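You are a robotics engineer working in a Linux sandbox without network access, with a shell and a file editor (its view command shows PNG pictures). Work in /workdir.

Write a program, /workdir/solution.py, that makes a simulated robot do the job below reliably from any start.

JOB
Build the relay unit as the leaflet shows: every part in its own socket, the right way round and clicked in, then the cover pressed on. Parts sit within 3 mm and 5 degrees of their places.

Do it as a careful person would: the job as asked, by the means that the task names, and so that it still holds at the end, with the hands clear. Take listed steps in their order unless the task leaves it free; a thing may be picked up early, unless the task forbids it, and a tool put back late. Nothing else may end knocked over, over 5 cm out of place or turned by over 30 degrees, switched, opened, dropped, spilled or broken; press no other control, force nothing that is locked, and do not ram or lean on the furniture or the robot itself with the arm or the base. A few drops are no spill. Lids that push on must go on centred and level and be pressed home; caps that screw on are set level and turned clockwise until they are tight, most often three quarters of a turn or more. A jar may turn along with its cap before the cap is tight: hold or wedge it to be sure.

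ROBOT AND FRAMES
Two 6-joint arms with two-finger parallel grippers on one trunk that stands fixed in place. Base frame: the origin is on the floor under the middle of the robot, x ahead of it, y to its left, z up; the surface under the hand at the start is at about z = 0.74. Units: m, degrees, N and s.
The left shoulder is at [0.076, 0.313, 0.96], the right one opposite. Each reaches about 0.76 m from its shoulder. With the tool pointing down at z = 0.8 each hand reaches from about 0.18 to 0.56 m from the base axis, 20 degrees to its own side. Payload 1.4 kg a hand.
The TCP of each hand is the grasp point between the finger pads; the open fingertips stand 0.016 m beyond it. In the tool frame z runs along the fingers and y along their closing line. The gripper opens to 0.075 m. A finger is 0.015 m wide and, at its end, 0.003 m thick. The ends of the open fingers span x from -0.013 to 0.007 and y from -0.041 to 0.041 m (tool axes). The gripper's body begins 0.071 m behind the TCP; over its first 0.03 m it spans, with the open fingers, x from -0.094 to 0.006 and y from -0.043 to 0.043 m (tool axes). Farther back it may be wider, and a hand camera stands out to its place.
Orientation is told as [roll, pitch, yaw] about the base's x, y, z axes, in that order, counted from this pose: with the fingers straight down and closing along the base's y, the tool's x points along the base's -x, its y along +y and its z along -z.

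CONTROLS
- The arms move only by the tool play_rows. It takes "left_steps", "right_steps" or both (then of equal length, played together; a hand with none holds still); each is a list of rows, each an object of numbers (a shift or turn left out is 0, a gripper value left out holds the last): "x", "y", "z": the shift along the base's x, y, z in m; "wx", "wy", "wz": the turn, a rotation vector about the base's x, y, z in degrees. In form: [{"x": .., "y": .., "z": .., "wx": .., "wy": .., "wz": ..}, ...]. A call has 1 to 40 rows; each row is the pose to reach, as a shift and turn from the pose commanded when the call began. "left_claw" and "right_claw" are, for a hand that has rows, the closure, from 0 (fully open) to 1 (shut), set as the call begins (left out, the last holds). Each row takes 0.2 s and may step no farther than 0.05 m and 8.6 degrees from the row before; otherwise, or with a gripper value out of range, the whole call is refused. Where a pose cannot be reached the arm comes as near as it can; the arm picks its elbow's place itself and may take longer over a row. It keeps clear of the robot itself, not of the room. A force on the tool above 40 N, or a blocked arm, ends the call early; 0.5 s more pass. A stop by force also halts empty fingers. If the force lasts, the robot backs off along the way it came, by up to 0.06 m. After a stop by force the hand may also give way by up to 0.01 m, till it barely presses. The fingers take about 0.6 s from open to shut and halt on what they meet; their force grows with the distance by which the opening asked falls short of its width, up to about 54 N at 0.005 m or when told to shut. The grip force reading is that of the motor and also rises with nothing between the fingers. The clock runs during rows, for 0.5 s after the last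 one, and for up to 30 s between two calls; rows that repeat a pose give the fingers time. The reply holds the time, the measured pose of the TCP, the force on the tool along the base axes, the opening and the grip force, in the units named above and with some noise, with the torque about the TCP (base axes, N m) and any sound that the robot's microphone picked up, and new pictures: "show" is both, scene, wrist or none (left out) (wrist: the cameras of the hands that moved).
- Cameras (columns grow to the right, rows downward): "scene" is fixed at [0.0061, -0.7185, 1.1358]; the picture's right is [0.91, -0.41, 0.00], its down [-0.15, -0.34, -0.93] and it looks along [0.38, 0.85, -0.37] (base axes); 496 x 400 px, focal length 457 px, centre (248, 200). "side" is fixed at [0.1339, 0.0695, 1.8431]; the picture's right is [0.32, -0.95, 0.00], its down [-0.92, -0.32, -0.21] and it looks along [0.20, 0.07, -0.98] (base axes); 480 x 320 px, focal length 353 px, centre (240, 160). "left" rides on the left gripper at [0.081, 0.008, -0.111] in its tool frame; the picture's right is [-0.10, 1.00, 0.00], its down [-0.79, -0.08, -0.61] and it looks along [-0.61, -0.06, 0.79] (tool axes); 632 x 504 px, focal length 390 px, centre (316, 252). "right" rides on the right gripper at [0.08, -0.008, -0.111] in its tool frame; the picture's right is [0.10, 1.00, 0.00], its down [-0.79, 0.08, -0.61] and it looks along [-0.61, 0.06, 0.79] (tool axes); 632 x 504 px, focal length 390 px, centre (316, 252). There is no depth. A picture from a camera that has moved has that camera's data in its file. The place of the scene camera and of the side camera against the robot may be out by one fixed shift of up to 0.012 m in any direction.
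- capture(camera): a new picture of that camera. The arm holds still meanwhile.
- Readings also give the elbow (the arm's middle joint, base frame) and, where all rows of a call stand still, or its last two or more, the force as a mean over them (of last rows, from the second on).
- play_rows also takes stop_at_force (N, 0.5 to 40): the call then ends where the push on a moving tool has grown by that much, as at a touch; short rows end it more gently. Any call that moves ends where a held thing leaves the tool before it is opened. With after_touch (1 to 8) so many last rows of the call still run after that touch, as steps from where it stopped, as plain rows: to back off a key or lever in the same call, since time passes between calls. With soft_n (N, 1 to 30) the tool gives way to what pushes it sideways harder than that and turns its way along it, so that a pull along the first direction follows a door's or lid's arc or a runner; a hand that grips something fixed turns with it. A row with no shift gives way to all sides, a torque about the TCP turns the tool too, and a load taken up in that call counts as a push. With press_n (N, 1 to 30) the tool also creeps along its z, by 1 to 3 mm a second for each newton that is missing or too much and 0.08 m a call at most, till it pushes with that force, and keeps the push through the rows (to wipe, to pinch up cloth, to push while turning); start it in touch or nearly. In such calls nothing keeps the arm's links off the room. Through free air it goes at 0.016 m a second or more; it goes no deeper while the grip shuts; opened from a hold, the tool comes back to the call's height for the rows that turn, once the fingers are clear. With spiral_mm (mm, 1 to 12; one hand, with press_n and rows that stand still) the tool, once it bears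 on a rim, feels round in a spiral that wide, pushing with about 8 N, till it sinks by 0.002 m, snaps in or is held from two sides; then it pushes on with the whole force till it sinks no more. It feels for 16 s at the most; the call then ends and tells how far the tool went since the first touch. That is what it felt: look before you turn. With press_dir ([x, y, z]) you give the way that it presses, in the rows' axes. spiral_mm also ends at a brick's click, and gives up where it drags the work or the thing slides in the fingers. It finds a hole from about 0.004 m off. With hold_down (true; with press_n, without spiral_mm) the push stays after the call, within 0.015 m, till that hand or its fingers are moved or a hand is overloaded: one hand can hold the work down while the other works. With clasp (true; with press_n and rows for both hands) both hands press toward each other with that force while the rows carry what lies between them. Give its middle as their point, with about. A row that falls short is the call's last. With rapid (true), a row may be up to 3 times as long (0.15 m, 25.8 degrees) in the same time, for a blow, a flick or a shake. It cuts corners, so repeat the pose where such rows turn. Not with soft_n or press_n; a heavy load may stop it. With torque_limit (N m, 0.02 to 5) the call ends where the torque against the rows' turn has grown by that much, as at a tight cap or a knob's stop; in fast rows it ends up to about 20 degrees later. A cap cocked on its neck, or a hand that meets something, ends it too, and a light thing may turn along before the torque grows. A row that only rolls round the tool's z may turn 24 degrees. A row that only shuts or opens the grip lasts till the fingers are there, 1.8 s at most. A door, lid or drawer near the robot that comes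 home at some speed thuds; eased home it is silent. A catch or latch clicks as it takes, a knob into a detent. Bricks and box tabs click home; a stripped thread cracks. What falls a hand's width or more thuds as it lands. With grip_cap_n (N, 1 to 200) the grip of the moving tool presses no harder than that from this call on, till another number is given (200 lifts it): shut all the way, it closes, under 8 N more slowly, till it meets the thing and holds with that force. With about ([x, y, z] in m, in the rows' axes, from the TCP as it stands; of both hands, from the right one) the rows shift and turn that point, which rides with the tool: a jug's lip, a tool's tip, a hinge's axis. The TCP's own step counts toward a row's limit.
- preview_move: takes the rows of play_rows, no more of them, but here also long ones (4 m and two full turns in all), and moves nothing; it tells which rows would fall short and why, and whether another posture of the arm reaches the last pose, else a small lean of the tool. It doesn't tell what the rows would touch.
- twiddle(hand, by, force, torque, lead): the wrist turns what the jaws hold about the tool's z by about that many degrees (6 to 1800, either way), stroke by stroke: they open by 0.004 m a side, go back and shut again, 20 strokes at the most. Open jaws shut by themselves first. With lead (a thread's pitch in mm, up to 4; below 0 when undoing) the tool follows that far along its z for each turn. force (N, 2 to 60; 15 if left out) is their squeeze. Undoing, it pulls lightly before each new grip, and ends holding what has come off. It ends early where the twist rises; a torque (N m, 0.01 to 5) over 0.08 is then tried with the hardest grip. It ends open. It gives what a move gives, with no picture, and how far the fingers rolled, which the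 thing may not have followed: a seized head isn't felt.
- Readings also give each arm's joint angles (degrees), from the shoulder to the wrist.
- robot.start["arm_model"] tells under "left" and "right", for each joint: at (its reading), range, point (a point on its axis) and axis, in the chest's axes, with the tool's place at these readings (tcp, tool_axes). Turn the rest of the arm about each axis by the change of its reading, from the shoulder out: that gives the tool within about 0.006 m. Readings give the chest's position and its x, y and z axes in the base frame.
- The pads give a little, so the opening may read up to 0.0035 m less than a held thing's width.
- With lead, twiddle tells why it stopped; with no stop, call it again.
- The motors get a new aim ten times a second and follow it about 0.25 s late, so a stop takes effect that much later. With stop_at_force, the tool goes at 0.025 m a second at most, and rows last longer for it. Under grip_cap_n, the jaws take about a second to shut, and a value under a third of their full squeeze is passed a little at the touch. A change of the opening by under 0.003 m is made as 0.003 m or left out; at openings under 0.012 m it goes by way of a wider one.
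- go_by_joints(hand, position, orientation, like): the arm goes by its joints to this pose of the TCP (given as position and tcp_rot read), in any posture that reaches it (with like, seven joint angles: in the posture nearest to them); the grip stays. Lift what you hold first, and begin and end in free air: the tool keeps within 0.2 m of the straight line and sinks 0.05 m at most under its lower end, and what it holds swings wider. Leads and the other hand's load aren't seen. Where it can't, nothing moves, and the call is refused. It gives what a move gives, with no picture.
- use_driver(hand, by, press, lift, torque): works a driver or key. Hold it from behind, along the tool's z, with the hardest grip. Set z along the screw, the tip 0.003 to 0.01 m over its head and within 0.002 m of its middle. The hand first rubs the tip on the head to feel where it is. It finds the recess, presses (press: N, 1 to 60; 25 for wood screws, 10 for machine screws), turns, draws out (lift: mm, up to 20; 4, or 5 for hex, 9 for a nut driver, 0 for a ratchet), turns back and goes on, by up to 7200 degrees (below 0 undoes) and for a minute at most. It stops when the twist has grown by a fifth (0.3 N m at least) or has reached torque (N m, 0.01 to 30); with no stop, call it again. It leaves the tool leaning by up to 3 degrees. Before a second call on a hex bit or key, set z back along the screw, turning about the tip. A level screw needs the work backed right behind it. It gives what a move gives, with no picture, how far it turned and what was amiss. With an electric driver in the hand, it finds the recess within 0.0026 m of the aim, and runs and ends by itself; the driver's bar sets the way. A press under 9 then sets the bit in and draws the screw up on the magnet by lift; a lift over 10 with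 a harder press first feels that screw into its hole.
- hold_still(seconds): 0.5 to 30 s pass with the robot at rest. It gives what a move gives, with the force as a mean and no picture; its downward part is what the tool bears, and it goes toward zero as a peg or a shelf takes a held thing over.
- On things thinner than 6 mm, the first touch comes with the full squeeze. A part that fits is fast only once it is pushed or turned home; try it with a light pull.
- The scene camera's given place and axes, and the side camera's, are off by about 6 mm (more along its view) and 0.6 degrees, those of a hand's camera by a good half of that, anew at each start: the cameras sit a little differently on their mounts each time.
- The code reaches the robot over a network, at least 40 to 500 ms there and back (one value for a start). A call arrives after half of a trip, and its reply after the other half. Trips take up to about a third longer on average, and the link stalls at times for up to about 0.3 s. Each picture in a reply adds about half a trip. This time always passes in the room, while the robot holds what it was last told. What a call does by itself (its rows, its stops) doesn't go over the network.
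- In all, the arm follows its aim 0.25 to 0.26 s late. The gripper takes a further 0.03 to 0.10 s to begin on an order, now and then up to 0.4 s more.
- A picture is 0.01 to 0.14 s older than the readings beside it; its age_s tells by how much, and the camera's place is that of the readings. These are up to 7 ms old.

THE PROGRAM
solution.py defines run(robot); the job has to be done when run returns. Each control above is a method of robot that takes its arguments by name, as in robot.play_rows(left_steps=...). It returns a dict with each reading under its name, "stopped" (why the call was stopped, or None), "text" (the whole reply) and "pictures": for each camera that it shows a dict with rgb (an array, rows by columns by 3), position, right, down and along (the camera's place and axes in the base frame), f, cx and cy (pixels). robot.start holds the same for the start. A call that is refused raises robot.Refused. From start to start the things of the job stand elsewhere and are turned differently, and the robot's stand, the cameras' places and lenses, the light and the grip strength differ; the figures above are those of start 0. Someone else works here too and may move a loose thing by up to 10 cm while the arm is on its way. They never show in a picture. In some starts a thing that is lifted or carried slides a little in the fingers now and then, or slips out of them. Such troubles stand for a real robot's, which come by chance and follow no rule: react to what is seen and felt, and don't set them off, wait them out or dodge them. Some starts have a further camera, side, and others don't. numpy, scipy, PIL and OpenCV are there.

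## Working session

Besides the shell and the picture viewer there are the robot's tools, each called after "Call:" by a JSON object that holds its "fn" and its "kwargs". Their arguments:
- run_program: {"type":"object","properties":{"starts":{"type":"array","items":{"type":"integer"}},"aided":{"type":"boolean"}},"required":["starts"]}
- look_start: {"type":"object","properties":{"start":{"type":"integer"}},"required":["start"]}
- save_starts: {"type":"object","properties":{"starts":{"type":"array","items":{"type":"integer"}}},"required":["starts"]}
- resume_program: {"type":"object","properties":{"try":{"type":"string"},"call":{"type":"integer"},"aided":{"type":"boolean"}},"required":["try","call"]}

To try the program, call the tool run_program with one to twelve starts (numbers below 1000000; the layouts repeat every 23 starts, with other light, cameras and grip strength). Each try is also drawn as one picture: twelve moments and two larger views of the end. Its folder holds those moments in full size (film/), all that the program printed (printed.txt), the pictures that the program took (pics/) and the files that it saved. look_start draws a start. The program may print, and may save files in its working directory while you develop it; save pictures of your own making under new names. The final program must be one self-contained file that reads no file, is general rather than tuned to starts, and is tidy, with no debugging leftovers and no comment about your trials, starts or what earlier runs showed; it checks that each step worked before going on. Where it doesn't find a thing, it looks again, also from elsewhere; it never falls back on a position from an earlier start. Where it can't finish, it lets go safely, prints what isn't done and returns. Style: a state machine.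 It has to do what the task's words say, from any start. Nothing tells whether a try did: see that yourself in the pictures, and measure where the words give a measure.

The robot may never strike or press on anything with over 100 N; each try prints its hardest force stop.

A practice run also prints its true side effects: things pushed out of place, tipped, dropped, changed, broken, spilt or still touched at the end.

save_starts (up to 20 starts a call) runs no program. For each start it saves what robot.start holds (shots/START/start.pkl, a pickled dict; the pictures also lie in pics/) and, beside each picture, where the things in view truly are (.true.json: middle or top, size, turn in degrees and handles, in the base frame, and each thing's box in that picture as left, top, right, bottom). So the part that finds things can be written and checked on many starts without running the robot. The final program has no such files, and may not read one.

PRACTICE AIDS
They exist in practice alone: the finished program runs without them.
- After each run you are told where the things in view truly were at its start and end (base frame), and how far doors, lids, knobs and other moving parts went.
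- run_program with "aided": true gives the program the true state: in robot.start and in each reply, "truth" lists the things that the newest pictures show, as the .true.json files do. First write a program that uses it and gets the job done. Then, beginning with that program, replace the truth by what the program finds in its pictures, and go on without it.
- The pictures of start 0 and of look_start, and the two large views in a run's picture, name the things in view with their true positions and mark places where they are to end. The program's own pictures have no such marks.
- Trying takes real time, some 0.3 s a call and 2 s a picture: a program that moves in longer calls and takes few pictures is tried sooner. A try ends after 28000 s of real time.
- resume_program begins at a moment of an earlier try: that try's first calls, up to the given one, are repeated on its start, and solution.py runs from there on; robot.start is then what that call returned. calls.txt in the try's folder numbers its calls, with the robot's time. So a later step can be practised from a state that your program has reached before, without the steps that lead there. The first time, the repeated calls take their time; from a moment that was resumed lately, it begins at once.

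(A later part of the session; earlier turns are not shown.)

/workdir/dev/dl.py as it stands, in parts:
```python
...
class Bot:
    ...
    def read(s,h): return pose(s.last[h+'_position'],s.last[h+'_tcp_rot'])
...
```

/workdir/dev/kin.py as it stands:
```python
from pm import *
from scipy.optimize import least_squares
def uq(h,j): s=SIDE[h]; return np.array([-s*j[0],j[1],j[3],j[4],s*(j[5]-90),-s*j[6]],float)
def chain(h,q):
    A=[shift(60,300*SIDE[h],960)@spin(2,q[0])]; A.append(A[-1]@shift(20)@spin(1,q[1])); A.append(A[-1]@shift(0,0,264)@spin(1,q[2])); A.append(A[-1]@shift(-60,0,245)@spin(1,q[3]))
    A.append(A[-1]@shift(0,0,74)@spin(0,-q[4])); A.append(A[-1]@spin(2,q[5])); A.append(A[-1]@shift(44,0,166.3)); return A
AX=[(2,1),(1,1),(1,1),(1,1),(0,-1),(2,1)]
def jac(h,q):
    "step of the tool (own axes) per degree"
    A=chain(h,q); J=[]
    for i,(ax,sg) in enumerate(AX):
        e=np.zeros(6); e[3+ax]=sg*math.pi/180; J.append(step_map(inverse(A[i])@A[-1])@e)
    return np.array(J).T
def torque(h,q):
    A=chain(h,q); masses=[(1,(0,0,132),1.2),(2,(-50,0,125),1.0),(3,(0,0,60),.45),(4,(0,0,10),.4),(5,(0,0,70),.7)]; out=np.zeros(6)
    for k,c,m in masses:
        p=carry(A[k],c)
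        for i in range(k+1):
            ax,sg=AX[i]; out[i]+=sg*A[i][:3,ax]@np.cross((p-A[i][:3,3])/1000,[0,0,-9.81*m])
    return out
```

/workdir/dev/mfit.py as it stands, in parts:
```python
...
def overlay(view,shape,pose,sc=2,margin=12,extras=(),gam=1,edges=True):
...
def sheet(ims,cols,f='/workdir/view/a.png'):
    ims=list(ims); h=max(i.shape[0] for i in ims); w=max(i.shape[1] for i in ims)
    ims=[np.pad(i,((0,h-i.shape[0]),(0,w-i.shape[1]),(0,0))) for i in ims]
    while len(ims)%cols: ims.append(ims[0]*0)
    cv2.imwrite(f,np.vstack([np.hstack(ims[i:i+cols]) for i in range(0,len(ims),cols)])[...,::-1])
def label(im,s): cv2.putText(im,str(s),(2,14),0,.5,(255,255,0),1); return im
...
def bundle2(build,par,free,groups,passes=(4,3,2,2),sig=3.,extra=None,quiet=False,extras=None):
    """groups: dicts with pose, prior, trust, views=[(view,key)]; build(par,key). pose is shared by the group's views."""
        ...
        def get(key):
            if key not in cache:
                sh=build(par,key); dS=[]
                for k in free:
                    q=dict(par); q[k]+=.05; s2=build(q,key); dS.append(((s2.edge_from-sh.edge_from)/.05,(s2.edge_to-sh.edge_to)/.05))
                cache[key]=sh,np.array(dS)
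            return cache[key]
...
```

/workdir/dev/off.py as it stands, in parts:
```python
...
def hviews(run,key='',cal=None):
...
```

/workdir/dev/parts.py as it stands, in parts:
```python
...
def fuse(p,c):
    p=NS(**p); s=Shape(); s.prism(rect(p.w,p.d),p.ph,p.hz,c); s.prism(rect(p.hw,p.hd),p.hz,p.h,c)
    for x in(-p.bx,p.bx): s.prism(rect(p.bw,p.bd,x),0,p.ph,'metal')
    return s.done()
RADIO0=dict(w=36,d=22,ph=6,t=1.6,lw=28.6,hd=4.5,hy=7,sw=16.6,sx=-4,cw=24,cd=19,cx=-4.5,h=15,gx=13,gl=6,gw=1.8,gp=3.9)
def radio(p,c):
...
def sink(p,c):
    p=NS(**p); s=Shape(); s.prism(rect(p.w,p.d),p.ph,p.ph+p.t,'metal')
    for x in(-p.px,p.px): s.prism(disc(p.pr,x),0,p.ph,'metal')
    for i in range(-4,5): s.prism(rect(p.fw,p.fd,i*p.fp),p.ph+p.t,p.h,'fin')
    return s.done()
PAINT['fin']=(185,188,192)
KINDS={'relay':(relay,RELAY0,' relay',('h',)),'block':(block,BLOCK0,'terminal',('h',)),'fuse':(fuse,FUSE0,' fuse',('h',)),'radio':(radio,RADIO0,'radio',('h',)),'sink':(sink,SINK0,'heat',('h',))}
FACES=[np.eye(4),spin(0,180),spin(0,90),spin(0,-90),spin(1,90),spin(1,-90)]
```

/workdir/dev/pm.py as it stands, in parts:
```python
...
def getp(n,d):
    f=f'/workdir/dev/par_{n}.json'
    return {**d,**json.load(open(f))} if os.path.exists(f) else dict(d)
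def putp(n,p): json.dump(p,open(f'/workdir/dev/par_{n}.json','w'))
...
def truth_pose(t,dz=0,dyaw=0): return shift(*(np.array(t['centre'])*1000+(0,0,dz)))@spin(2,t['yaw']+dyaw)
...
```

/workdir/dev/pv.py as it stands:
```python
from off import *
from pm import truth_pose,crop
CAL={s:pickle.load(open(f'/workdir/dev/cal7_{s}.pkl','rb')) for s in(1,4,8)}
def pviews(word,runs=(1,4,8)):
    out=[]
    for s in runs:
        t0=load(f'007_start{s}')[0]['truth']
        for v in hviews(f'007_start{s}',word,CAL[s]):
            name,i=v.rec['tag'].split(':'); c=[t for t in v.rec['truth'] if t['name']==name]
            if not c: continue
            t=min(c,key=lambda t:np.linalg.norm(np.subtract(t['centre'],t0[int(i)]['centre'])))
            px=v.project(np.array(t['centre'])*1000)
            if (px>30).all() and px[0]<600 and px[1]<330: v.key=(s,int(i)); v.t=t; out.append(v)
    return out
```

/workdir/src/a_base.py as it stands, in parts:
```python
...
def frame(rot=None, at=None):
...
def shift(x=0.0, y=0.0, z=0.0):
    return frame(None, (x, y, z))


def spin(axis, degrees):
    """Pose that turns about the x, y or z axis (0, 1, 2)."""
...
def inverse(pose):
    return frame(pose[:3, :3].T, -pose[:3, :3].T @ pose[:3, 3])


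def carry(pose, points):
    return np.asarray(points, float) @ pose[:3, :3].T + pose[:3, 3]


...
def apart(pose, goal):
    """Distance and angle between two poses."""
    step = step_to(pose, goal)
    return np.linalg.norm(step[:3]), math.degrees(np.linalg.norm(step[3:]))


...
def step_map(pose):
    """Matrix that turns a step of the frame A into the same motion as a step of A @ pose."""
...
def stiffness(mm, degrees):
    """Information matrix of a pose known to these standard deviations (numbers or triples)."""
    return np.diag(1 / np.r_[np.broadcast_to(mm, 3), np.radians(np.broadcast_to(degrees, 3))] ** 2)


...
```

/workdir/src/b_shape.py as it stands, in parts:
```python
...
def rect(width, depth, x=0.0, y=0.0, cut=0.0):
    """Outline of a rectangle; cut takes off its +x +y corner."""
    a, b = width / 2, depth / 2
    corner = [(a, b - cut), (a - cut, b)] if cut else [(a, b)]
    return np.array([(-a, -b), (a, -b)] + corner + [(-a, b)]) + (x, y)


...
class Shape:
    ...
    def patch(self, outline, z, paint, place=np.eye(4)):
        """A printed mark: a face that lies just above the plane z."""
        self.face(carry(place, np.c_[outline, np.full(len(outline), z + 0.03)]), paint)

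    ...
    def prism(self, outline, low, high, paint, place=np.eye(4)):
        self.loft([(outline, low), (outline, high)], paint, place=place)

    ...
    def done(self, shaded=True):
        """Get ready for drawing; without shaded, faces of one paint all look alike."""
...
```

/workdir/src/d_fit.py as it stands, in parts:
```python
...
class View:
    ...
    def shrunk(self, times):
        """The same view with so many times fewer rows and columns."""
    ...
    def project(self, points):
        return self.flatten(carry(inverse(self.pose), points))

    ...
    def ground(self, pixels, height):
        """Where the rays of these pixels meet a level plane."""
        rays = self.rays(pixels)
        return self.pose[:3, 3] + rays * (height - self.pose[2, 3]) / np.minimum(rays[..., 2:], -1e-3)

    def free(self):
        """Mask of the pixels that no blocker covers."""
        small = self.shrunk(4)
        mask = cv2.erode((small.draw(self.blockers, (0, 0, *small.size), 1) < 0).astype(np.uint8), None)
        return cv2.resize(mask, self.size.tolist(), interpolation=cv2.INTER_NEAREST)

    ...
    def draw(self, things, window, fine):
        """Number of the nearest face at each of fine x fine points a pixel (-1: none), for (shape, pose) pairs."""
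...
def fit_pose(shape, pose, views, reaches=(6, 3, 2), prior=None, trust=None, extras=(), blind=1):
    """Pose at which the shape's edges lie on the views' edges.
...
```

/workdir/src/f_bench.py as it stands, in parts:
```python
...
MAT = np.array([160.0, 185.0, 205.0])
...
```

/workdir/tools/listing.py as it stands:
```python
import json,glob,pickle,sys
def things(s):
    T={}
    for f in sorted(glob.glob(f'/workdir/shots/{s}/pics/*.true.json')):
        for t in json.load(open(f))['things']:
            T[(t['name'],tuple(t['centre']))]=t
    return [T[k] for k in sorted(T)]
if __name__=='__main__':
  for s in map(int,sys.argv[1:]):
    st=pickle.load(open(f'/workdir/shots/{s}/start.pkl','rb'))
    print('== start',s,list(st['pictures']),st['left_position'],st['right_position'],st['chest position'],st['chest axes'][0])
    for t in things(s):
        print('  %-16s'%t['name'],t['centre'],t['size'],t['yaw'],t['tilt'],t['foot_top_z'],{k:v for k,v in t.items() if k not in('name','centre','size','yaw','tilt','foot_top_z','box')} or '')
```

View /workdir/view/a.png

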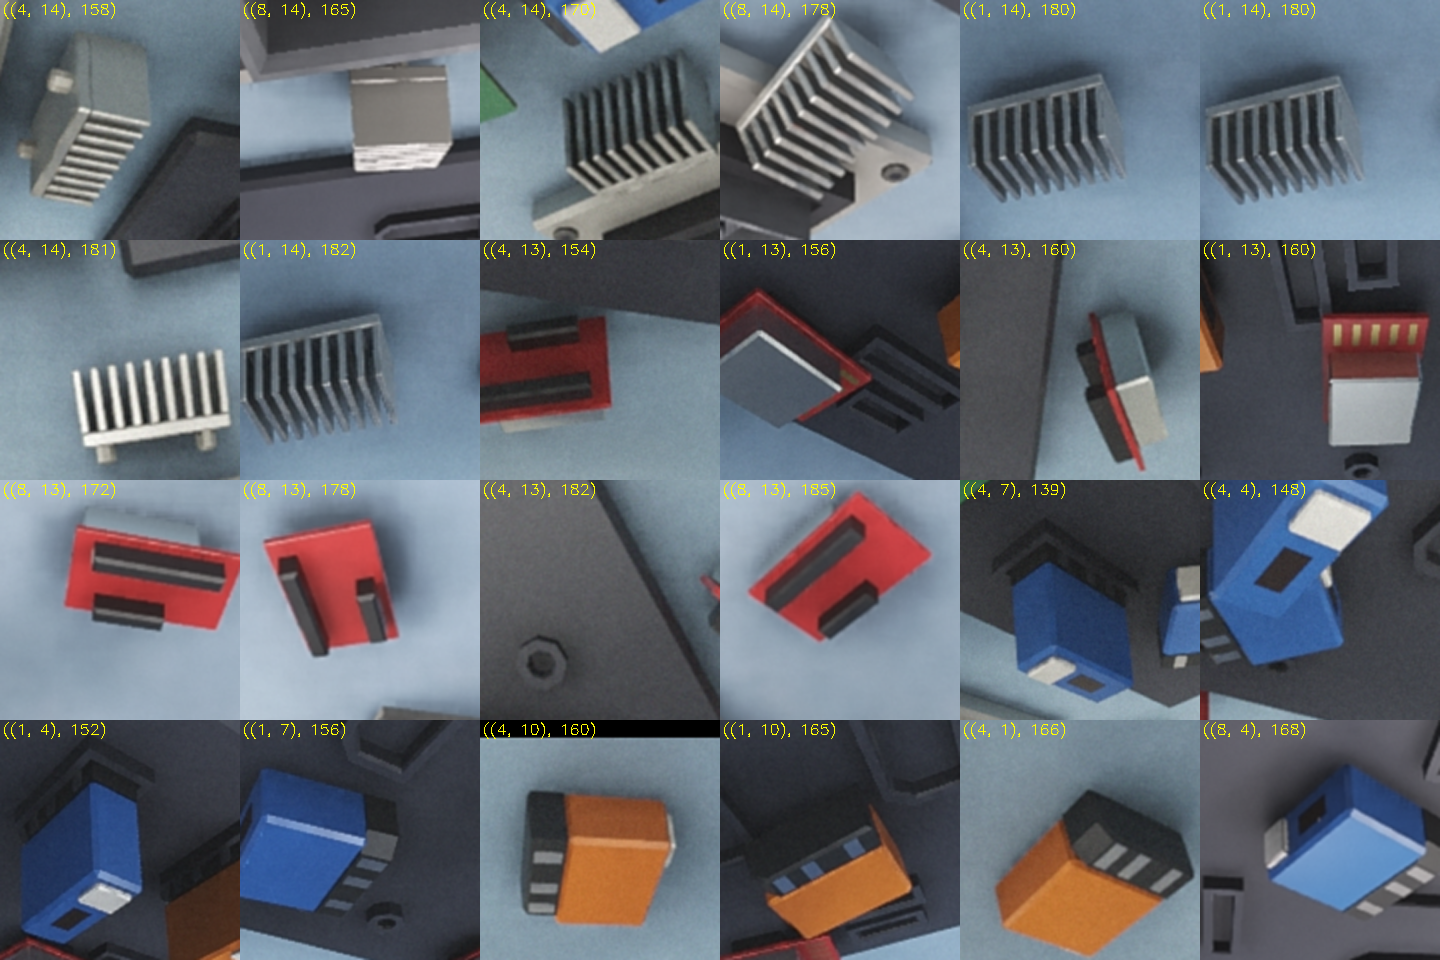

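```bash
cd /workdir; cat > src/g_parts.py <<'E'
from f_bench import *

# ----------------------------------------------------------------------------- recognising the small parts

RESTING = [np.eye(4), spin(0, 180), spin(0, 90), spin(0, -90), spin(1, 90), spin(1, -90)]
NEUTRAL = {"black": (0, 78, 14, 0.0, 0.6), "white": (115, 300, 4, 0.11, 0.5), "metal": (50, 300, 4, 0.2, 0.25),
           "fin": (70, 300, 4, 0.16, 0.3), "shade": (0, 170, 6, 0.16, 0.3)}


def soft(x):
    return 0.5 + 0.5 * np.tanh(x / 2)


def grey_and_tint(rgb):
    """Brightness and the two components of colour."""
    red, green, blue = np.moveaxis(np.asarray(rgb, np.float32), -1, 0)
    return (red + green + blue) / 3, (2 * red - green - blue) * 0.408, (green - blue) * 0.707


def likeness(rgb, paint):
    """How much colours look like a paint in some light, from 0 to 1."""
    grey, u, v = grey_and_tint(rgb)
    if paint in NEUTRAL:
        low, high, play, share, _ = NEUTRAL[paint]
        return soft((grey - low + 20) / 10) * soft((high - grey) / 10) * np.exp(-0.5 * (u * u + v * v) / (play + share * grey) ** 2)
    level, a, b = grey_and_tint(PAINT[paint])
    size = math.hypot(a, b)
    along, across = (u * a + v * b) / size, (v * a - u * b) / size
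    return np.exp(-0.5 * (across / (4 + 0.17 * np.abs(along))) ** 2) * soft((along - 8 - 0.3 * grey * size / level) / 4)


class Evidence:
    """For each pixel round a spot of a view: how much more it looks like a paint than like the surroundings."""

    def __init__(self, view, middle, radius, colour):
        distance = np.linalg.norm(middle - view.pose[:3, 3])
        self.view = view = view.shrunk(max(1, round(view.focal * radius / distance / 30)))
        self.spot, reach = view.project(middle), 1.7 * view.focal * radius / distance + 3
        reach *= distance / max(carry(inverse(view.pose), middle)[2], 1.0)
        low, high = np.clip([self.spot - reach, self.spot + reach], 0, view.size).astype(int)
        self.window, self.maps = (*low, *high), {}
        self.valid = (high - low > reach).all()
        if not self.valid:
            return
        self.rgb = view.smooth[low[1]:high[1], low[0]:high[0]] / view.gain.astype(np.float32)
        self.free = view.draw(view.blockers, self.window, 1) < 0
        self.free = cv2.erode(self.free.astype(np.uint8), None) > 0
        rim = np.ones(self.free.shape, bool)
        rim[2:-2, 2:-2] = False
        ring = self.rgb[rim & self.free]
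        if colour not in NEUTRAL:
            ring = ring[likeness(ring, colour) < 0.5]
        ring = ring[::len(ring) // 40 + 1] + 1
        self.usual = np.zeros(self.free.shape, np.float32)
        if len(ring):
            dots, powers = self.rgb @ ring.T, (ring ** 2).sum(1)
            scale = np.clip(dots / powers, 0.62, 1.1)
            gaps = (self.rgb ** 2).sum(2, keepdims=True) - 2 * scale * dots + scale ** 2 * powers
            self.usual = np.minimum(1, 5 * np.exp(-0.5 * gaps / 7 ** 2).mean(2))
        self.area = (view.focal / distance) ** 2

    def of(self, paint):
        if paint not in self.maps:
            weight = NEUTRAL[paint][-1] if paint in NEUTRAL else 0.5
            self.maps[paint] = np.log((weight * likeness(self.rgb, paint) + 0.03) / (self.usual + 0.03)) * self.free
            self.maps[paint] -= 0.5 * self.free
        return self.maps[paint]

    def layers(self, shape, pose, fine=1):
        """The shape's paints, and for each the share of every pixel that it covers."""
        paints = list(dict.fromkeys(shape.paints))
        faces = self.view.draw([(shape, inverse(self.view.pose) @ pose)], self.window, fine)
        table = np.eye(len(paints) + 1, len(paints), dtype=np.float32)[[paints.index(p) for p in shape.paints] + [-1]]
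        return paints, cv2.resize(table[faces], self.free.shape[::-1], interpolation=cv2.INTER_AREA).reshape(*self.free.shape, -1)

    def score(self, shape, pose):
        """Evidence for a shape at a pose, in square mm."""
        paints, layers = self.layers(shape, pose, 2)
        return sum((self.of(paint) * layers[..., i]).sum() for i, paint in enumerate(paints)) / self.area

    def slide(self, shape, pose):
        """The best score over small shifts across the view, and the pixel at which the shape's middle then lies."""
        paints, layers = self.layers(shape, pose)
        left, top, width, height = cv2.boundingRect((layers.sum(2) > 0).astype(np.uint8))
        if width == 0:
            return -1e9, self.spot
        field = np.dstack([self.of(paint) for paint in paints]).astype(np.float32)
        scores = cv2.matchTemplate(field, layers[top:top + height, left:left + width], cv2.TM_CCORR)
        _, score, _, spot = cv2.minMaxLoc(scores)
        return score / self.area, self.view.project(carry(pose, shape.middle)) + spot - (left, top)


def rest_on(shape, rot, view, pixel, floor):
    """The pose of a shape that is turned by rot, stands on floor and shows its middle at a pixel."""
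    points = (shape.points - shape.middle) @ rot[:3, :3].T
    middle = view.ground(pixel, floor - points[:, 2].min())
    return frame(rot[:3, :3], middle - rot[:3, :3] @ shape.middle)


def lying_trust(pose, shape, height, tilt):
    """Information that a part's middle is at about its height and that it is about as level as at this pose."""
    level = inverse(pose) @ shift(*carry(pose, shape.middle))
    return step_map(level).T @ stiffness((20, 20, height), (tilt, tilt, 20)) @ step_map(level)
E
cd dev; cat > t17.py <<'E'
from pv import *
from g_parts import *
import parts as P
from pm import getp,putp
def balance(v):
    c=v.smooth[::4,::4][v.free()[::4,::4]>0]; b=(c[:,2]>1.08*c[:,0])&(c[:,1]>100)&(c[:,2]<1.7*c[:,0])
    if b.sum()>200: g=np.median(c[b],0)/MAT; v.gain=g/g.mean()**.5
def guesses(ev,shape,floor,sym,keep=8):
    out=[]
    for fi,face in enumerate(RESTING):
        if sym and fi in(3,5): continue
        for yaw in range(0,180 if sym and fi<2 else 360,15):
            rot=spin(2,yaw)@face; sc,px=ev.slide(shape,rest_on(shape,rot,ev.view,ev.spot,floor))
            out.append((sc,fi,yaw,rest_on(shape,rot,ev.view,px,floor)))
    out.sort(key=lambda o:-o[0]); res=[]
    for o in out:
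        if all(apart(o[3],r[3])[1]>25 for r in res): res.append(o)
        if len(res)==keep: break
    return res
def ident(v,shape,mid,floor,colour,sym):
    ev=Evidence(v,mid,np.linalg.norm(shape.high-shape.low)/2,colour); res=[]
    for sc,fi,yaw,pose in guesses(ev,shape,floor,sym):
        f=fit_pose(shape,pose,[v],(7,4,2),pose,lying_trust(pose,shape,3,6))
        res.append((ev.score(shape,f.pose),f.quality,fi,sc,f))
    res.sort(key=lambda r:-r[0]*(.5+r[1])); return res
if __name__=='__main__':
  kind=sys.argv[1]; build,p0,word,_=P.KINDS[kind]; par=getp(kind,p0); ims=[]; store={}
  for v in pviews(word):
    if 'board' in v.t['name']: continue
    colour={'block':'green','radio':'red','sink':'fin'}.get(kind,v.t['name'].split()[0]); shape=build(par,colour); balance(v)
    t0=time.time(); res=ident(v,shape,np.array(v.t['centre'])*1000,v.t['foot_top_z'][0]*1000,colour,kind in('fuse','sink'))
    f=res[0][-1]; store[v.key,v.k]=f.pose
    print(v.key,v.t['tilt'],'%.1fs'%(time.time()-t0),'z',f.pose[:3,2].round(1),'y',f.pose[:3,1].round(1),'|',' '.join('%d:%.0f/%.2f'%(r[2],r[0],r[1]) for r in res[:3]))
    ims.append(label(cv2.resize(overlay(v,shape,f.pose,2,6),(180,180)),v.key))
  sheet(ims,8); pickle.dump(store,open(f'id_{kind}.pkl','wb'))
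E
grep -n "def getp" -A4 pm.py; python t17.py block
```

```text
4:def getp(n,d):
5-    f=f'/workdir/dev/par_{n}.json'
6-    return {**d,**json.load(open(f))} if os.path.exists(f) else dict(d)
7-def putp(n,p): json.dump(p,open(f'/workdir/dev/par_{n}.json','w'))
8-NEST0=dict(pw=234,pd=164,ph=8,pb=1,sx=110,sy=75,sr=3.8,sh=1,fw=210,fd=140,fh=14,gw=196,gd=126,ow=194,od=124,oh=26,iw=186,id=116,lead=2,leadz=3,fl=11,tx=72,ty=45,tr=4.5,th=16,kc=15,kt=12,ko=.5,kz=3)
(1, 3) 90 0.5s z [ 0.9  0.4 -0. ] y [ 0.4 -0.9 -0. ] | 5:639/0.83 4:611/0.70 1:410/0.48
(1, 3) 90 0.6s z [0.9 0.4 0. ] y [ 0.4 -0.9  0. ] | 5:505/0.76 4:395/0.69 1:402/0.50
(1, 3) 90 0.6s z [0.9 0.4 0. ] y [ 0.4 -0.9  0. ] | 5:783/0.86 4:756/0.81 2:698/0.54
(1, 3) 90 0.6s z [0.9 0.4 0. ] y [ 0.4 -0.9  0. ] | 5:847/0.81 5:828/0.81 2:816/0.74
(1, 6) 90 0.5s z [-1.  -0.2  0.1] y [ 0.1 -0.1  1. ] | 2:835/0.88 2:803/0.83 1:793/0.81
(1, 6) 90 0.6s z [-1.  -0.3 -0. ] y [-0.  0.  1.] | 2:834/0.83 2:659/0.56 2:655/0.53
(1, 6) 90 0.5s z [-1.  -0.3  0. ] y [ 0. -0.  1.] | 2:776/0.89 1:730/0.87 2:770/0.80
(1, 6) 90 0.6s z [-1.  -0.3 -0. ] y [-0. -0.  1.] | 2:813/0.83 3:706/0.77 4:732/0.71
(1, 9) 90 0.5s z [0. 1. 0.] y [-1.  0.  0.] | 4:585/0.82 5:570/0.82 1:433/0.54
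(1, 9) 90 0.6s z [0. 1. 0.] y [-1.  0. -0.] | 4:810/0.73 4:792/0.70 2:789/0.66
(1, 9) 90 0.5s z [0. 1. 0.] y [-1.  0. -0.] | 4:595/0.81 5:579/0.84 1:487/0.64
(1, 9) 90 0.6s z [ 0.  1. -0.] y [-1.  0. -0.] | 4:185/0.82 4:185/0.81 4:169/0.77
(1, 12) 90 0.5s z [-0. -0. -1.] y [-0.9  0.5  0. ] | 1:626/0.73 1:621/0.72 1:609/0.70
(1, 12) 90 0.7s z [-0.7 -0.7  0.1] y [ 0.7 -0.7  0.1] | 4:523/0.71 5:524/0.64 2:584/0.43
(1, 12) 90 0.5s z [-0.7 -0.7 -0.1] y [-0.  -0.1  1. ] | 2:494/0.72 2:198/0.59 4:185/0.59
(1, 12) 90 0.5s z [-0.7 -0.7  0. ] y [-0.  0.  1.] | 2:776/0.84 2:751/0.70 5:663/0.78
(4, 3) 90 0.5s z [-0. -1. -0.] y [-0. -0.  1.] | 2:705/0.82 3:633/0.79 2:570/0.42
(4, 3) 90 0.6s z [-0. -1. -0.] y [-0. -0.  1.] | 2:851/0.81 5:817/0.76 3:723/0.74
(4, 3) 90 0.6s z [ 0.  -1.  -0.1] y [-0.  -0.1  1. ] | 2:653/0.79 3:514/0.76 2:521/0.50
(4, 3) 90 0.5s z [ 0.4 -0.9 -0.1] y [ 0.  -0.1  1. ] | 2:468/0.57 2:410/0.53 3:434/0.47
(4, 6) 90 0.5s z [-1.  -0.2  0. ] y [0. 0. 1.] | 2:814/0.87 2:793/0.84 1:785/0.78
(4, 6) 90 0.6s z [-1.  -0.2 -0. ] y [-0.1  0.1  1. ] | 2:809/0.81 2:800/0.78 2:648/0.53
(4, 6) 90 0.5s z [-1.  -0.2  0.1] y [0.1 0.  1. ] | 2:782/0.89 2:742/0.83 1:725/0.85
(4, 6) 90 0.6s z [-1.  -0.2  0. ] y [ 0. -0.  1.] | 2:803/0.74 4:764/0.68 4:778/0.64
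(4, 12) 90 0.6s z [-1.   0.3 -0.1] y [-0.  0.  1.] | 2:719/0.79 3:605/0.74 5:582/0.71
(4, 12) 90 0.5s z [-1.   0.3 -0. ] y [-0.  0.  1.] | 2:753/0.84 2:734/0.66 4:629/0.76
(4, 12) 90 0.5s z [-1.   0.3 -0. ] y [-0. -0.  1.] | 2:669/0.83 2:613/0.61 2:482/0.64
(4, 12) 90 0.5s z [-0.9  0.3  0. ] y [ 0. -0.  1.] | 2:760/0.78 2:693/0.72 1:660/0.77
(8, 9) 90 0.5s z [-0.5  0.8  0. ] y [ 0. -0.  1.] | 2:613/0.88 2:582/0.75 1:546/0.71
(8, 9) 90 0.5s z [-0.6  0.8 -0.1] y [-0.   0.1  1. ] | 2:378/0.86 2:365/0.59 3:329/0.61
(8, 9) 90 0.5s z [ 0.  0. -1.] y [0.8 0.6 0. ] | 1:538/0.76 1:510/0.73 2:459/0.83
(8, 9) 90 0.6s z [-0.6  0.8 -0. ] y [-0. -0.  1.] | 2:930/0.86 4:844/0.74 3:788/0.82
(8, 3) 90 0.5s z [-0.3 -1.   0. ] y [-0.  0.  1.] | 2:659/0.89 2:632/0.78 5:510/0.88
(8, 3) 90 0.6s z [-0.3 -1.  -0. ] y [-0. -0.  1.] | 2:848/0.81 5:832/0.69 3:676/0.77
(8, 3) 90 0.5s z [-0.3 -1.   0.1] y [0.  0.1 1. ] | 2:653/0.87 2:613/0.78 4:534/0.86
(8, 3) 90 0.6s z [-0.3 -1.  -0. ] y [ 0. -0.  1.] | 2:551/0.82 2:427/0.70 2:429/0.47
(8, 6) 90 0.5s z [0.7 0.7 0. ] y [-0.  0.  1.] | 2:665/0.84 2:609/0.78 5:589/0.74
(8, 6) 90 0.6s z [ 0.6  0.8 -0. ] y [0. 0. 1.] | 2:832/0.79 2:809/0.78 3:716/0.80
(8, 6) 90 0.5s z [0.7 0.8 0. ] y [-0. -0.  1.] | 2:580/0.82 1:542/0.78 1:548/0.76
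(8, 6) 90 0.5s z [0.7 0.8 0. ] y [-0.  0.  1.] | 2:329/0.82 3:302/0.80 5:284/0.83
```

```bash
cd /workdir/dev; cat > t18.py <<'E'
from t17 import *
kind=sys.argv[1]; build,p0,word,fixed=P.KINDS[kind]; par=getp(kind,p0)
V=[v for v in pviews(word) if 'board' not in v.t['name']]
col=lambda v:{'block':'green','radio':'red','sink':'fin'}.get(kind,v.t['name'].split()[0])
groups=[]
for key in dict.fromkeys(v.key for v in V):
    vs=[v for v in V if v.key==key]; shape=build(par,col(vs[0])); C=[]
    for v in vs:
        balance(v); v.mid=np.array(v.t['centre'])*1000
        for r in ident(v,shape,v.mid,v.t['foot_top_z'][0]*1000,col(v),kind in('fuse','sink'))[:2]:
            if all(apart(r[-1].pose,c[0])[1]>15 for c in C): C.append((r[-1].pose,v.mid))
    R=[]
    for c,mid in C:
        tot=0; fs=[]
        for v in vs:
            ev=Evidence(v,v.mid,np.linalg.norm(shape.high-shape.low)/2,col(v))
            p=shift(*(v.mid-mid))@c; _,px=ev.slide(shape,p); m=carry(p,shape.middle); p=shift(*(ev.view.ground(px,m[2])-m))@p
            f=fit_pose(shape,p,[v],(7,4,2),p,lying_trust(p,shape,2,4)); tot+=ev.score(shape,f.pose)*(.5+f.quality); fs.append(f)
        R.append((tot,fs))
    R.sort(key=lambda r:-r[0]); print(key,vs[0].t['tilt'],[round(r[0]) for r in R[:3]],[round(f.quality,2) for f in R[0][1]],R[0][1][0].pose[2,:3].round(1))
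    for v,f in zip(vs,R[0][1]):
        if f.quality>.7: groups.append(dict(pose=f.pose,views=[(v,col(v))],trust=stiffness(5,5)))
free=[k for k in par if k not in sys.argv[2].split(',')]
par=bundle2(build,par,free,groups,(3,2,2,2),1.); par=bundle2(build,par,free,groups,(2,2),1.); putp(kind,par)
groups.sort(key=lambda g:np.linalg.norm(g['pose'][:3,3]-g['views'][0][0].pose[:3,3]))
sheet([cv2.resize(overlay(g['views'][0][0],build(par,g['views'][0][1]),g['pose'],3,0),(230,230),interpolation=cv2.INTER_AREA) for g in groups[:12]],6,f'/workdir/view/{kind}.png')
E
python - <<'E'
import re
s=open('/workdir/dev/parts.py').read()
s=s.replace("""    for i in range(-4,5): s.prism(rect(p.fw,p.fd,i*p.fp),p.ph+p.t,p.h,'fin')
""","""    for i in range(-4,5):
        s.prism(rect(p.fw,p.fd,i*p.fp),p.ph+p.t,p.h,'fin')
        if i>-4: s.paints[-6]='shade'
        if i<4: s.paints[-4]='shade'; s.patch(rect(p.fp-p.fw,p.fd,(i+.5)*p.fp),p.ph+p.t,'shade')
""").replace("PAINT['fin']=(185,188,192)\n","")
s=s.replace("""0,p.ph,'metal')
    return s.done()
RADIO0""","""0,p.ph,'metal')
    return s.done()
RADIO0""")
open('/workdir/dev/parts.py','w').write(s)
E
(python t18.py block w,d,h > b.txt; python t18.py fuse hw,h > f.txt; python t18.py sink w,d,h,fd > s.txt) & (python t18.py relay w,d > r.txt;  python t18.py radio w,d > q.txt); wait; cat b.txt f.txt r.txt q.txt s.txt
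```

```text
(1, 3) 90 [3651, 3182] [np.float64(0.83), np.float64(0.74), np.float64(0.86), np.float64(0.82)] [ 1. -0. -0.]
(1, 6) 90 [4366, 3439, 3387] [np.float64(0.87), np.float64(0.83), np.float64(0.88), np.float64(0.84)] [-0.1  1.   0.1]
(1, 9) 90 [2795, 2443] [np.float64(0.8), np.float64(0.73), np.float64(0.82), np.float64(0.81)] [-1.  0.  0.]
(1, 12) 90 [3634, 2901, 2098] [np.float64(0.84), np.float64(0.84), np.float64(0.72), np.float64(0.81)] [ 0.  1. -0.]
(4, 3) 90 [3808, 3715, 2999] [np.float64(0.81), np.float64(0.8), np.float64(0.81), np.float64(0.84)] [ 0.  1. -0.]
(4, 6) 90 [4268, 3396, 3038] [np.float64(0.88), np.float64(0.82), np.float64(0.88), np.float64(0.74)] [-0.  1. -0.]
(4, 12) 90 [3797, 2793, 2577] [np.float64(0.8), np.float64(0.83), np.float64(0.83), np.float64(0.81)] [ 0.   1.  -0.1]
(8, 9) 90 [3420, 2756, 2558] [np.float64(0.89), np.float64(0.86), np.float64(0.87), np.float64(0.86)] [0. 1. 0.]
(8, 3) 90 [3647, 2597, 2561] [np.float64(0.89), np.float64(0.81), np.float64(0.86), np.float64(0.83)] [0. 1. 0.]
(8, 6) 90 [3131, 2584, 2492] [np.float64(0.82), np.float64(0.79), np.float64(0.81), np.float64(0.84)] [-0.  1.  0.]
ph=6.36 pw=15.24 pd=8.15 py=1.05 cut=2.48 b=0.57 sx=5.09 sy=2.63 sr=2.22 hr=0.90(±1.0) tw=4.32 td=3.49 ty=-4.54 th=0.11 ow=3.81(±0.2) oh=5.15(±0.2) oz=11.54 | rms px 0.23 q 0.86 
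ph=6.37 pw=15.25 pd=8.14 py=1.06 cut=2.47 b=0.56 sx=5.12 sy=2.66 sr=2.25 hr=0.90(±1.0) tw=4.38 td=3.54 ty=-4.57 th=0.05 ow=3.84(±0.2) oh=5.18(±0.2) oz=11.53 | rms px 0.23 q 0.86 
(1, 11) 90 [2360] [np.float64(0.87), np.float64(0.87), np.float64(0.88), np.float64(0.88)] [-0.  1. -0.]
(1, 2) 90 [2632] [np.float64(0.91), np.float64(0.91), np.float64(0.91), np.float64(0.91)] [ 0.  1. -0.]
(1, 5) 90 [2845, 809] [np.float64(0.88), np.float64(0.92), np.float64(0.91), np.float64(0.89)] [ 0.  1. -0.]
(1, 8) 75 [1528, 1473, 1342] [np.float64(0.91), np.float64(0.86), np.float64(0.82), np.float64(0.64)] [-0.5  0.8  0.3]
(4, 2) 90 [1705, 1332, 527] [np.float64(0.9), np.float64(0.9), np.float64(0.81), np.float64(0.91)] [ 0.  1. -0.]
(4, 5) 90 [1107, -114, -126] [np.float64(0.92), np.float64(0.81), np.float64(0.91), np.float64(0.92)] [-0.   1.   0.1]
(4, 8) 90 [2015, 560, 282] [np.float64(0.88), np.float64(0.87), np.float64(0.86), np.float64(0.9)] [-0.  1. -0.]
(8, 2) 90 [1617, 650, -151] [np.float64(0.89), np.float64(0.9), np.float64(0.86), np.float64(0.88)] [-0.  1. -0.]
(8, 8) 90 [886, 72, -123] [np.float64(0.86), np.float64(0.79), np.float64(0.86), np.float64(0.71)] [-1.  0. -0.]
(8, 11) 90 [451] [np.float64(0.85)] [-0.1  1.   0.1]
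w=17.90 d=3.87 ph=6.58 hz=17.16 hd=4.47 bx=4.72 bw=5.25 bd=0.42 | rms px 0.23 q 0.88 
w=17.90 d=3.85 ph=6.58 hz=17.23 hd=4.48 bx=4.72 bw=5.27 bd=0.33 | rms px 0.23 q 0.88 
(1, 1) 90 [9566, 7703] [np.float64(0.89), np.float64(0.9), np.float64(0.85), np.float64(0.9)] [1. 0. 0.]
(1, 4) 0 [5648, 3076] [np.float64(0.82), np.float64(0.9), np.float64(0.84), np.float64(0.91)] [ 0. -0.  1.]
(1, 7) 90 [5856, 4927, 1406] [np.float64(0.9), np.float64(0.84), np.float64(0.81), np.float64(0.9)] [ 1.  -0.1  0. ]
(1, 10) 100 [3397, 2974, 2661] [np.float64(0.45), np.float64(0.87), np.float64(0.88), np.float64(0.85)] [1.  0.1 0.2]
(4, 1) 90 [10367, 8399] [np.float64(0.88), np.float64(0.88), np.float64(0.89), np.float64(0.87)] [1. 0. 0.]
(4, 4) 90 [5164, 4486, 3005] [np.float64(0.83), np.float64(0.89), np.float64(0.65), np.float64(0.9)] [1. 0. 0.]
(4, 7) 0 [5875, 3164, 2356] [np.float64(0.9), np.float64(0.82), np.float64(0.91), np.float64(0.8)] [ 0.  -0.1  1. ]
(4, 10) 90 [8981, 8187] [np.float64(0.87), np.float64(0.85), np.float64(0.85), np.float64(0.88)] [ 1. -0.  0.]
(8, 1) 90 [2566, 1589, 1397] [np.float64(0.89), np.float64(0.89), np.float64(0.9), np.float64(0.87)] [ 1.  0. -0.]
(8, 4) 90 [3712, 2901, 1612] [np.float64(0.9), np.float64(0.85), np.float64(0.9), np.float64(0.88)] [ 1.  -0.2 -0. ]
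(8, 7) 90 [7803, 7096] [np.float64(0.88), np.float64(0.88), np.float64(0.88), np.float64(0.88)] [ 1. -0.  0.]
ph=7.30 pw=12.35 pd=28.36 cut=3.58 h=30.44 b=1.00 lw=8.78 ld=6.85 ly=-9.02 lh=1.34 ww=4.82 wd=8.77 wy=2.99 c0=-8.94 c1=0.97 c2=7.91 cw=3.38 ch=6.31 cz=3.56 | rms px 0.22 q 0.90 
ph=7.28 pw=12.34 pd=28.33 cut=3.59 h=30.42 b=1.00 lw=8.75 ld=6.84 ly=-9.01 lh=1.35 ww=4.81 wd=8.77 wy=2.99 c0=-8.92 c1=0.99 c2=7.93 cw=3.38 ch=6.33 cz=3.53 | rms px 0.22 q 0.90 
(1, 13) 0 [3973, 3313, 1600] [np.float64(0.92), np.float64(0.83), np.float64(0.79), np.float64(0.92)] [-0.  0.  1.]
(4, 13) 97 [-9, -673, -2206] [np.float64(0.47), np.float64(0.84), np.float64(0.84), np.float64(0.88)] [ 0.  -1.  -0.1]
(8, 13) 180 [4068, 574] [np.float64(0.78), np.float64(0.89), np.float64(0.85), np.float64(0.84)] [-0. -0. -1.]
ph=5.04 t=1.87 lw=27.78 hd=3.87 hy=6.98 sw=15.86 sx=-3.98 cw=24.52 cd=19.27 cx=-3.79 h=14.41 gx=13.54 gl=6.29 gw=1.69 gp=4.00 | rms px 0.24 q 0.87 
ph=4.99 t=1.91 lw=27.78 hd=3.89 hy=6.99 sw=15.85 sx=-3.98 cw=24.56 cd=19.32 cx=-3.78 h=14.40 gx=13.54 gl=6.31 gw=1.69 gp=4.01 | rms px 0.24 q 0.87 
(1, 14) 0 [-1996, -2080, -2335] [np.float64(0.71), np.float64(0.53), np.float64(0.51), np.float64(0.5)] [-0.   0.3 -1. ]
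(4, 14) 90 [-2611, -2805, -2818] [np.float64(0.4), np.float64(0.48), np.float64(0.3), np.float64(0.38)] [-1.  -0.1 -0. ]
(8, 14) 26 [-2459, -2744, -2830] [np.float64(0.34), np.float64(0.25), np.float64(0.56), np.float64(0.63)] [-1. -0. -0.]
ph=4.92(±0.7) t=1.71(±0.3) fp=3.99 fw=0.88(±0.3) px=11.78(±0.2) pr=2.48(±0.2) | rms px 0.49 q 0.70 
ph=6.43(±0.6) t=1.59(±0.3) fp=3.97 fw=0.79(±0.2) px=11.89 pr=2.54 | rms px 0.48 q 0.73 
```

```bash
cd /workdir/dev; rm par_sink.json; python - <<'E'
from t17 import *
ims=[]
def show(word,colour,paints,R,n,keys=None):
    for v in [v for v in pviews(word) if keys is None or v.key in keys][::n]:
        balance(v); ev=Evidence(v,np.array(v.t['centre'])*1000,R,colour)
        row=[ev.rgb.clip(0,255).astype('u1'),np.dstack([ev.usual*255]*3).astype('u1')]+[cv2.applyColorMap((128+40*ev.of(p)).clip(0,255).astype('u1'),cv2.COLORMAP_JET)[...,::-1] for p in paints]
        ims.extend(cv2.resize(r.copy(),(150,150)) for r in row); print(v.key,v.gain,ev.rgb.shape)
show('heat','fin',('fin','shade'),21,2)
show('radio','red',('red','metal'),22,2,[(4,13)])
show('red fuse','red',('red','metal'),14,2,[(8,2)])
sheet(ims,8)
print(P.sink(P.SINK0,0).paints[-20:], P.sink(P.SINK0,0).normals[-8:])
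E
```

```text
(1, 14) [0.87 0.9  0.93] (163, 163, 3)
(1, 14) [0.9  0.94 0.95] (87, 87, 3)
(4, 14) [0.92 0.92 0.89] (91, 91, 3)
(4, 14) [0.89 0.89 0.87] (101, 102, 3)
(8, 14) [1.13 1.06 1.02] (164, 163, 3)
(8, 14) [1.1  1.03 0.99] (156, 156, 3)
(4, 13) [0.93 0.93 0.89] (91, 91, 3)
(4, 13) [0.91 0.91 0.87] (107, 108, 3)
(8, 2) [1.05 1.   0.98] (116, 116, 3)
(8, 2) [0.95 0.93 0.91] (109, 109, 3)
['shade', 'fin', 'shade', 'fin', 'fin', 'fin', 'shade', 'shade', 'fin', 'shade', 'fin', 'fin', 'fin', 'shade', 'shade', 'fin', 'fin', 'fin', 'fin', 'fin'] [[ 0.  0.  1.]
 [ 0.  0.  1.]
 [-1.  0.  0.]
 [ 0. -1.  0.]
 [ 1.  0.  0.]
 [ 0.  1.  0.]
 [ 0.  0. -1.]
 [ 0.  0.  1.]]
```

View /workdir/view/a.png

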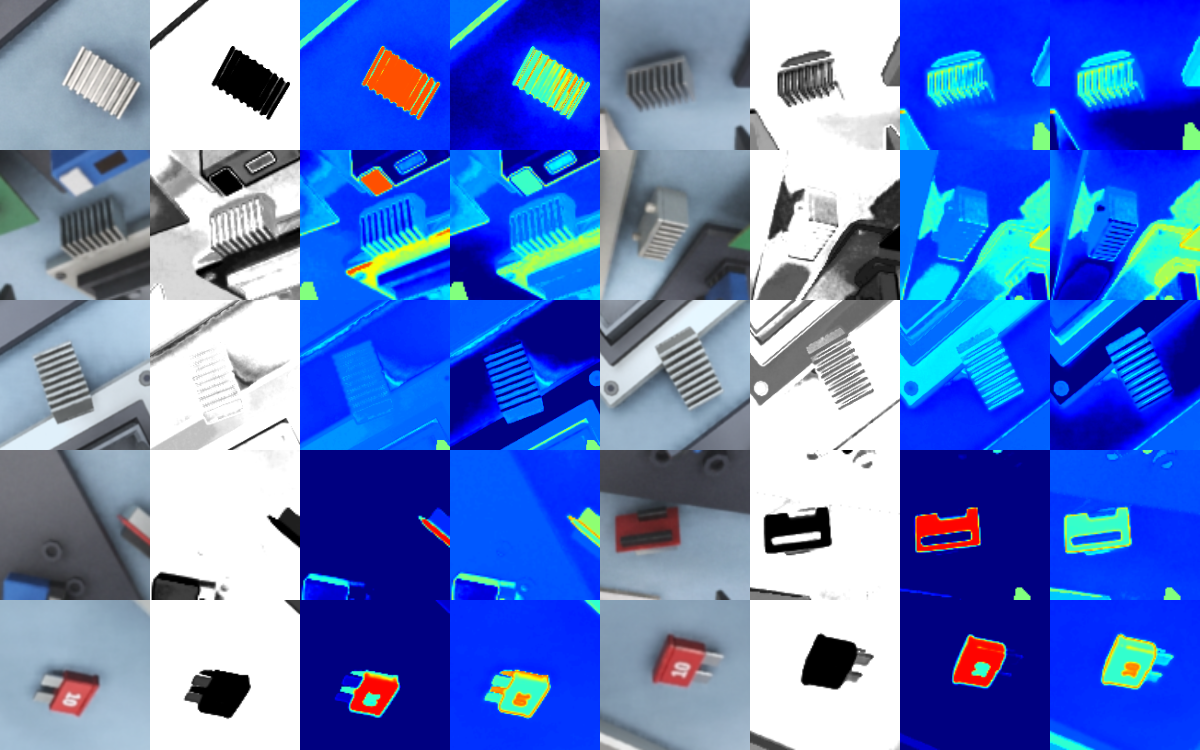

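```bash
cd /workdir; python tools/listing.py $(seq 0 22) | grep -E "board|cover" | awk '{printf "%s %s %s %s y%s t%s | ", $2,$3,$4,$5,$9,$10; if(NR%4==0) print ""}'; echo; cd dev; python - <<'E'
from pv import *
V=[v for s in(1,4,8) for v in hviews(f'007_start{s}','cover',CAL[s])]
print(len(V))
sheet([cv2.resize(v.rgb[:420],None,fx=.75,fy=.75,interpolation=cv2.INTER_AREA) for v in V[::3][:9]],3)
E
```

```text
cover [0.326, -0.225, 0.763] y92.0 t0 | board [0.284, 0.487, 0.769] y-57.0 t0 | cover [0.304, -0.269, 0.763] y-115.0 t0 | board [0.343, 0.224, 0.769] y-97.0 t0 | 
cover [0.304, -0.095, 0.763] y-67.0 t0 | board [0.333, 0.42, 0.769] y-90.0 t0 | cover [0.327, -0.183, 0.763] y114.0 t0 | board [0.265, 0.336, 0.769] y94.0 t0 | 
cover [0.339, -0.297, 0.763] y-86.0 t0 | board [0.362, 0.248, 0.767] y170.0 t5 | cover [0.359, -0.432, 0.763] y0.0 t0 | board [0.335, 0.208, 0.769] y-74.0 t0 | 
cover [0.363, -0.363, 0.763] y-94.0 t0 | board [0.333, 0.174, 0.769] y113.0 t0 | cover [0.414, -0.262, 0.763] y81.0 t0 | board [0.418, 0.469, 0.766] y-81.0 t8 | 
cover [0.311, -0.272, 0.763] y-112.0 t0 | board [0.313, 0.434, 0.768] y101.0 t9 | cover [0.383, -0.301, 0.763] y-79.0 t0 | board [0.36, 0.32, 0.766] y175.0 t5 | 
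cover [0.429, -0.345, 0.763] y-91.0 t0 | board [0.401, 0.278, 0.766] y-13.0 t11 | cover [0.36, -0.288, 0.763] y82.0 t0 | board [0.326, 0.154, 0.765] y91.0 t7 | 
cover [0.325, -0.126, 0.763] y-87.0 t0 | board [0.247, 0.501, 0.768] y117.0 t4 | cover [0.331, -0.263, 0.763] y-92.0 t0 | board [0.341, 0.226, 0.769] y171.0 t7 | 
cover [0.367, -0.142, 0.763] y-178.0 t0 | board [0.31, 0.359, 0.769] y-98.0 t0 | cover [0.467, -0.195, 0.763] y-90.0 t0 | board [0.379, 0.421, 0.769] y90.0 t0 | 
cover [0.344, -0.22, 0.763] y84.0 t0 | board [0.339, 0.363, 0.769] y2.0 t0 | cover [0.375, -0.23, 0.763] y88.0 t0 | board [0.358, 0.269, 0.769] y50.0 t0 | 
cover [0.32, -0.413, 0.763] y73.0 t0 | board [0.341, 0.274, 0.769] y91.0 t0 | cover [0.344, -0.255, 0.763] y-95.0 t0 | board [0.339, 0.299, 0.766] y179.0 t5 | 
cover [0.329, -0.124, 0.763] y-92.0 t0 | board [0.253, 0.359, 0.769] y-99.0 t0 | cover [0.308, -0.336, 0.763] y-89.0 t0 | board [0.279, 0.212, 0.769] y-83.0 t0 | 
cover [0.355, -0.316, 0.763] y-91.0 t0 | board [0.354, 0.259, 0.769] y-118.0 t4 | 
30
```

View /workdir/view/a.png

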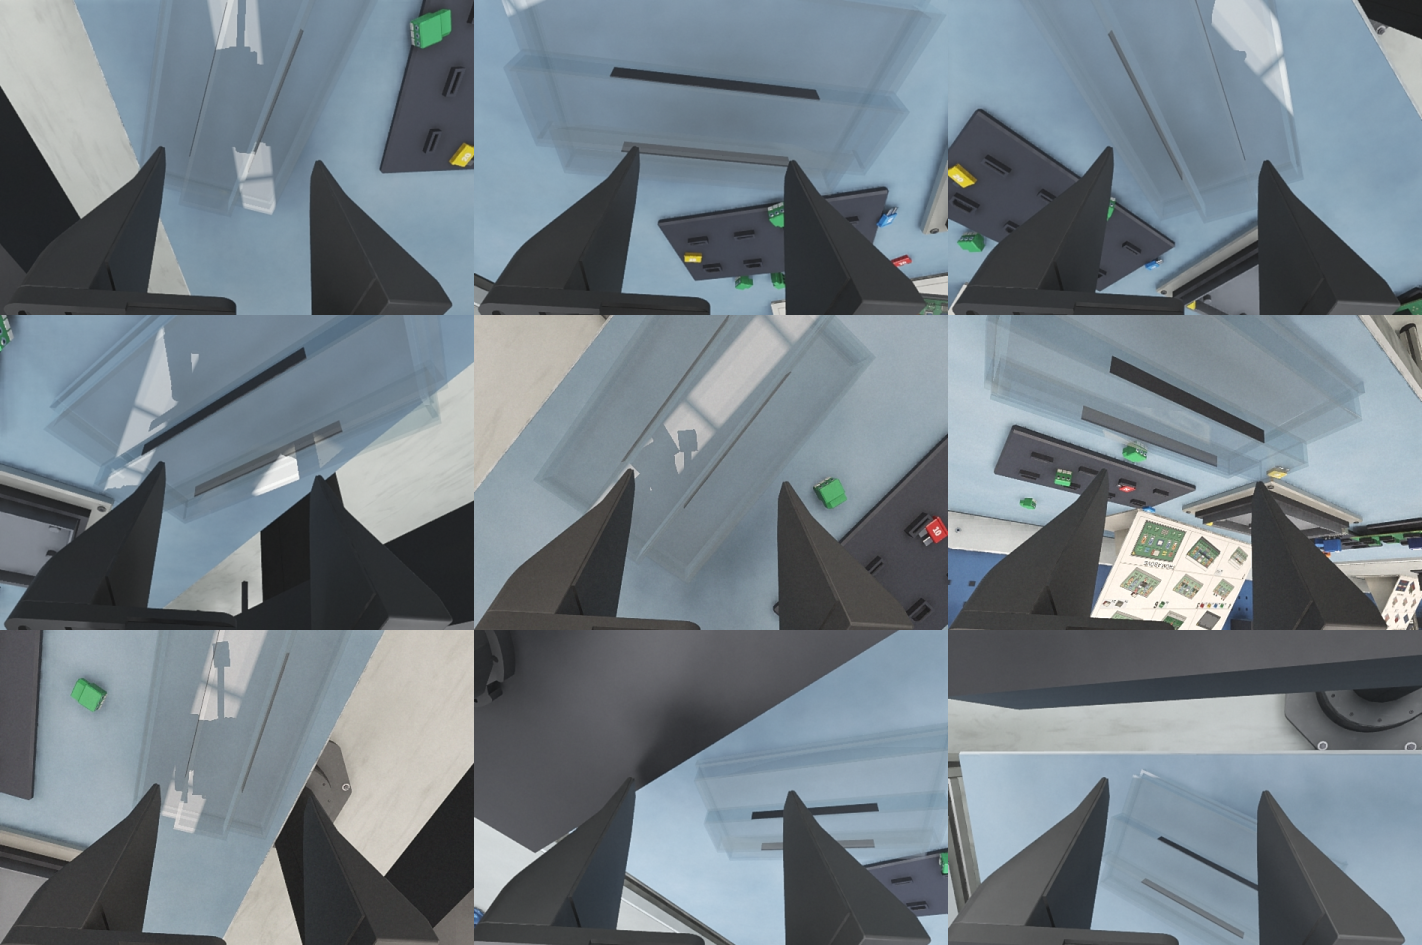

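```bash
cd /workdir/dev; cat > cv0.py <<'E'
from pv import *
V=[v for s in(1,4,8) for v in hviews(f'007_start{s}','cover',CAL[s])]
for v in V:
    t=[t for t in v.rec['truth'] if 'cover' in t['name']]; v.t=t[0] if t else None
V=[v for v in V if v.t]
for v in V: v.obj=truth_pose(v.t,-23)
def wire(im,v,pose,w,d,z0,z1,col,sc):
    P=np.array([(x*w/2,y*d/2,z) for z in(z0,z1) for x,y in((-1,-1),(1,-1),(1,1),(-1,1))]); p=((v.project(carry(pose,P))+.5)*sc-.5)
    for q in p: cv2.circle(im,tuple(int(a) for a in q),3,col,1,cv2.LINE_AA)
def enh(v,sc):
    g=v.smooth; g=128+7*(g-cv2.GaussianBlur(g,(0,0),9)); return cv2.resize(g.clip(0,255).astype('u1')[:400],None,fx=sc,fy=sc,interpolation=cv2.INTER_CUBIC)
E
python - <<'E'
from cv0 import *
ims=[]
for i in(3,15,13,27):
    v=V[i]; im=enh(v,1.2); wire(im,v,v.obj,198,128,0,30,(255,0,0),1.2); wire(im,v,v.obj,198,50,30,46,(0,0,255),1.2); ims.append(im)
sheet(ims,2)
E
```

```text
(no output)
```

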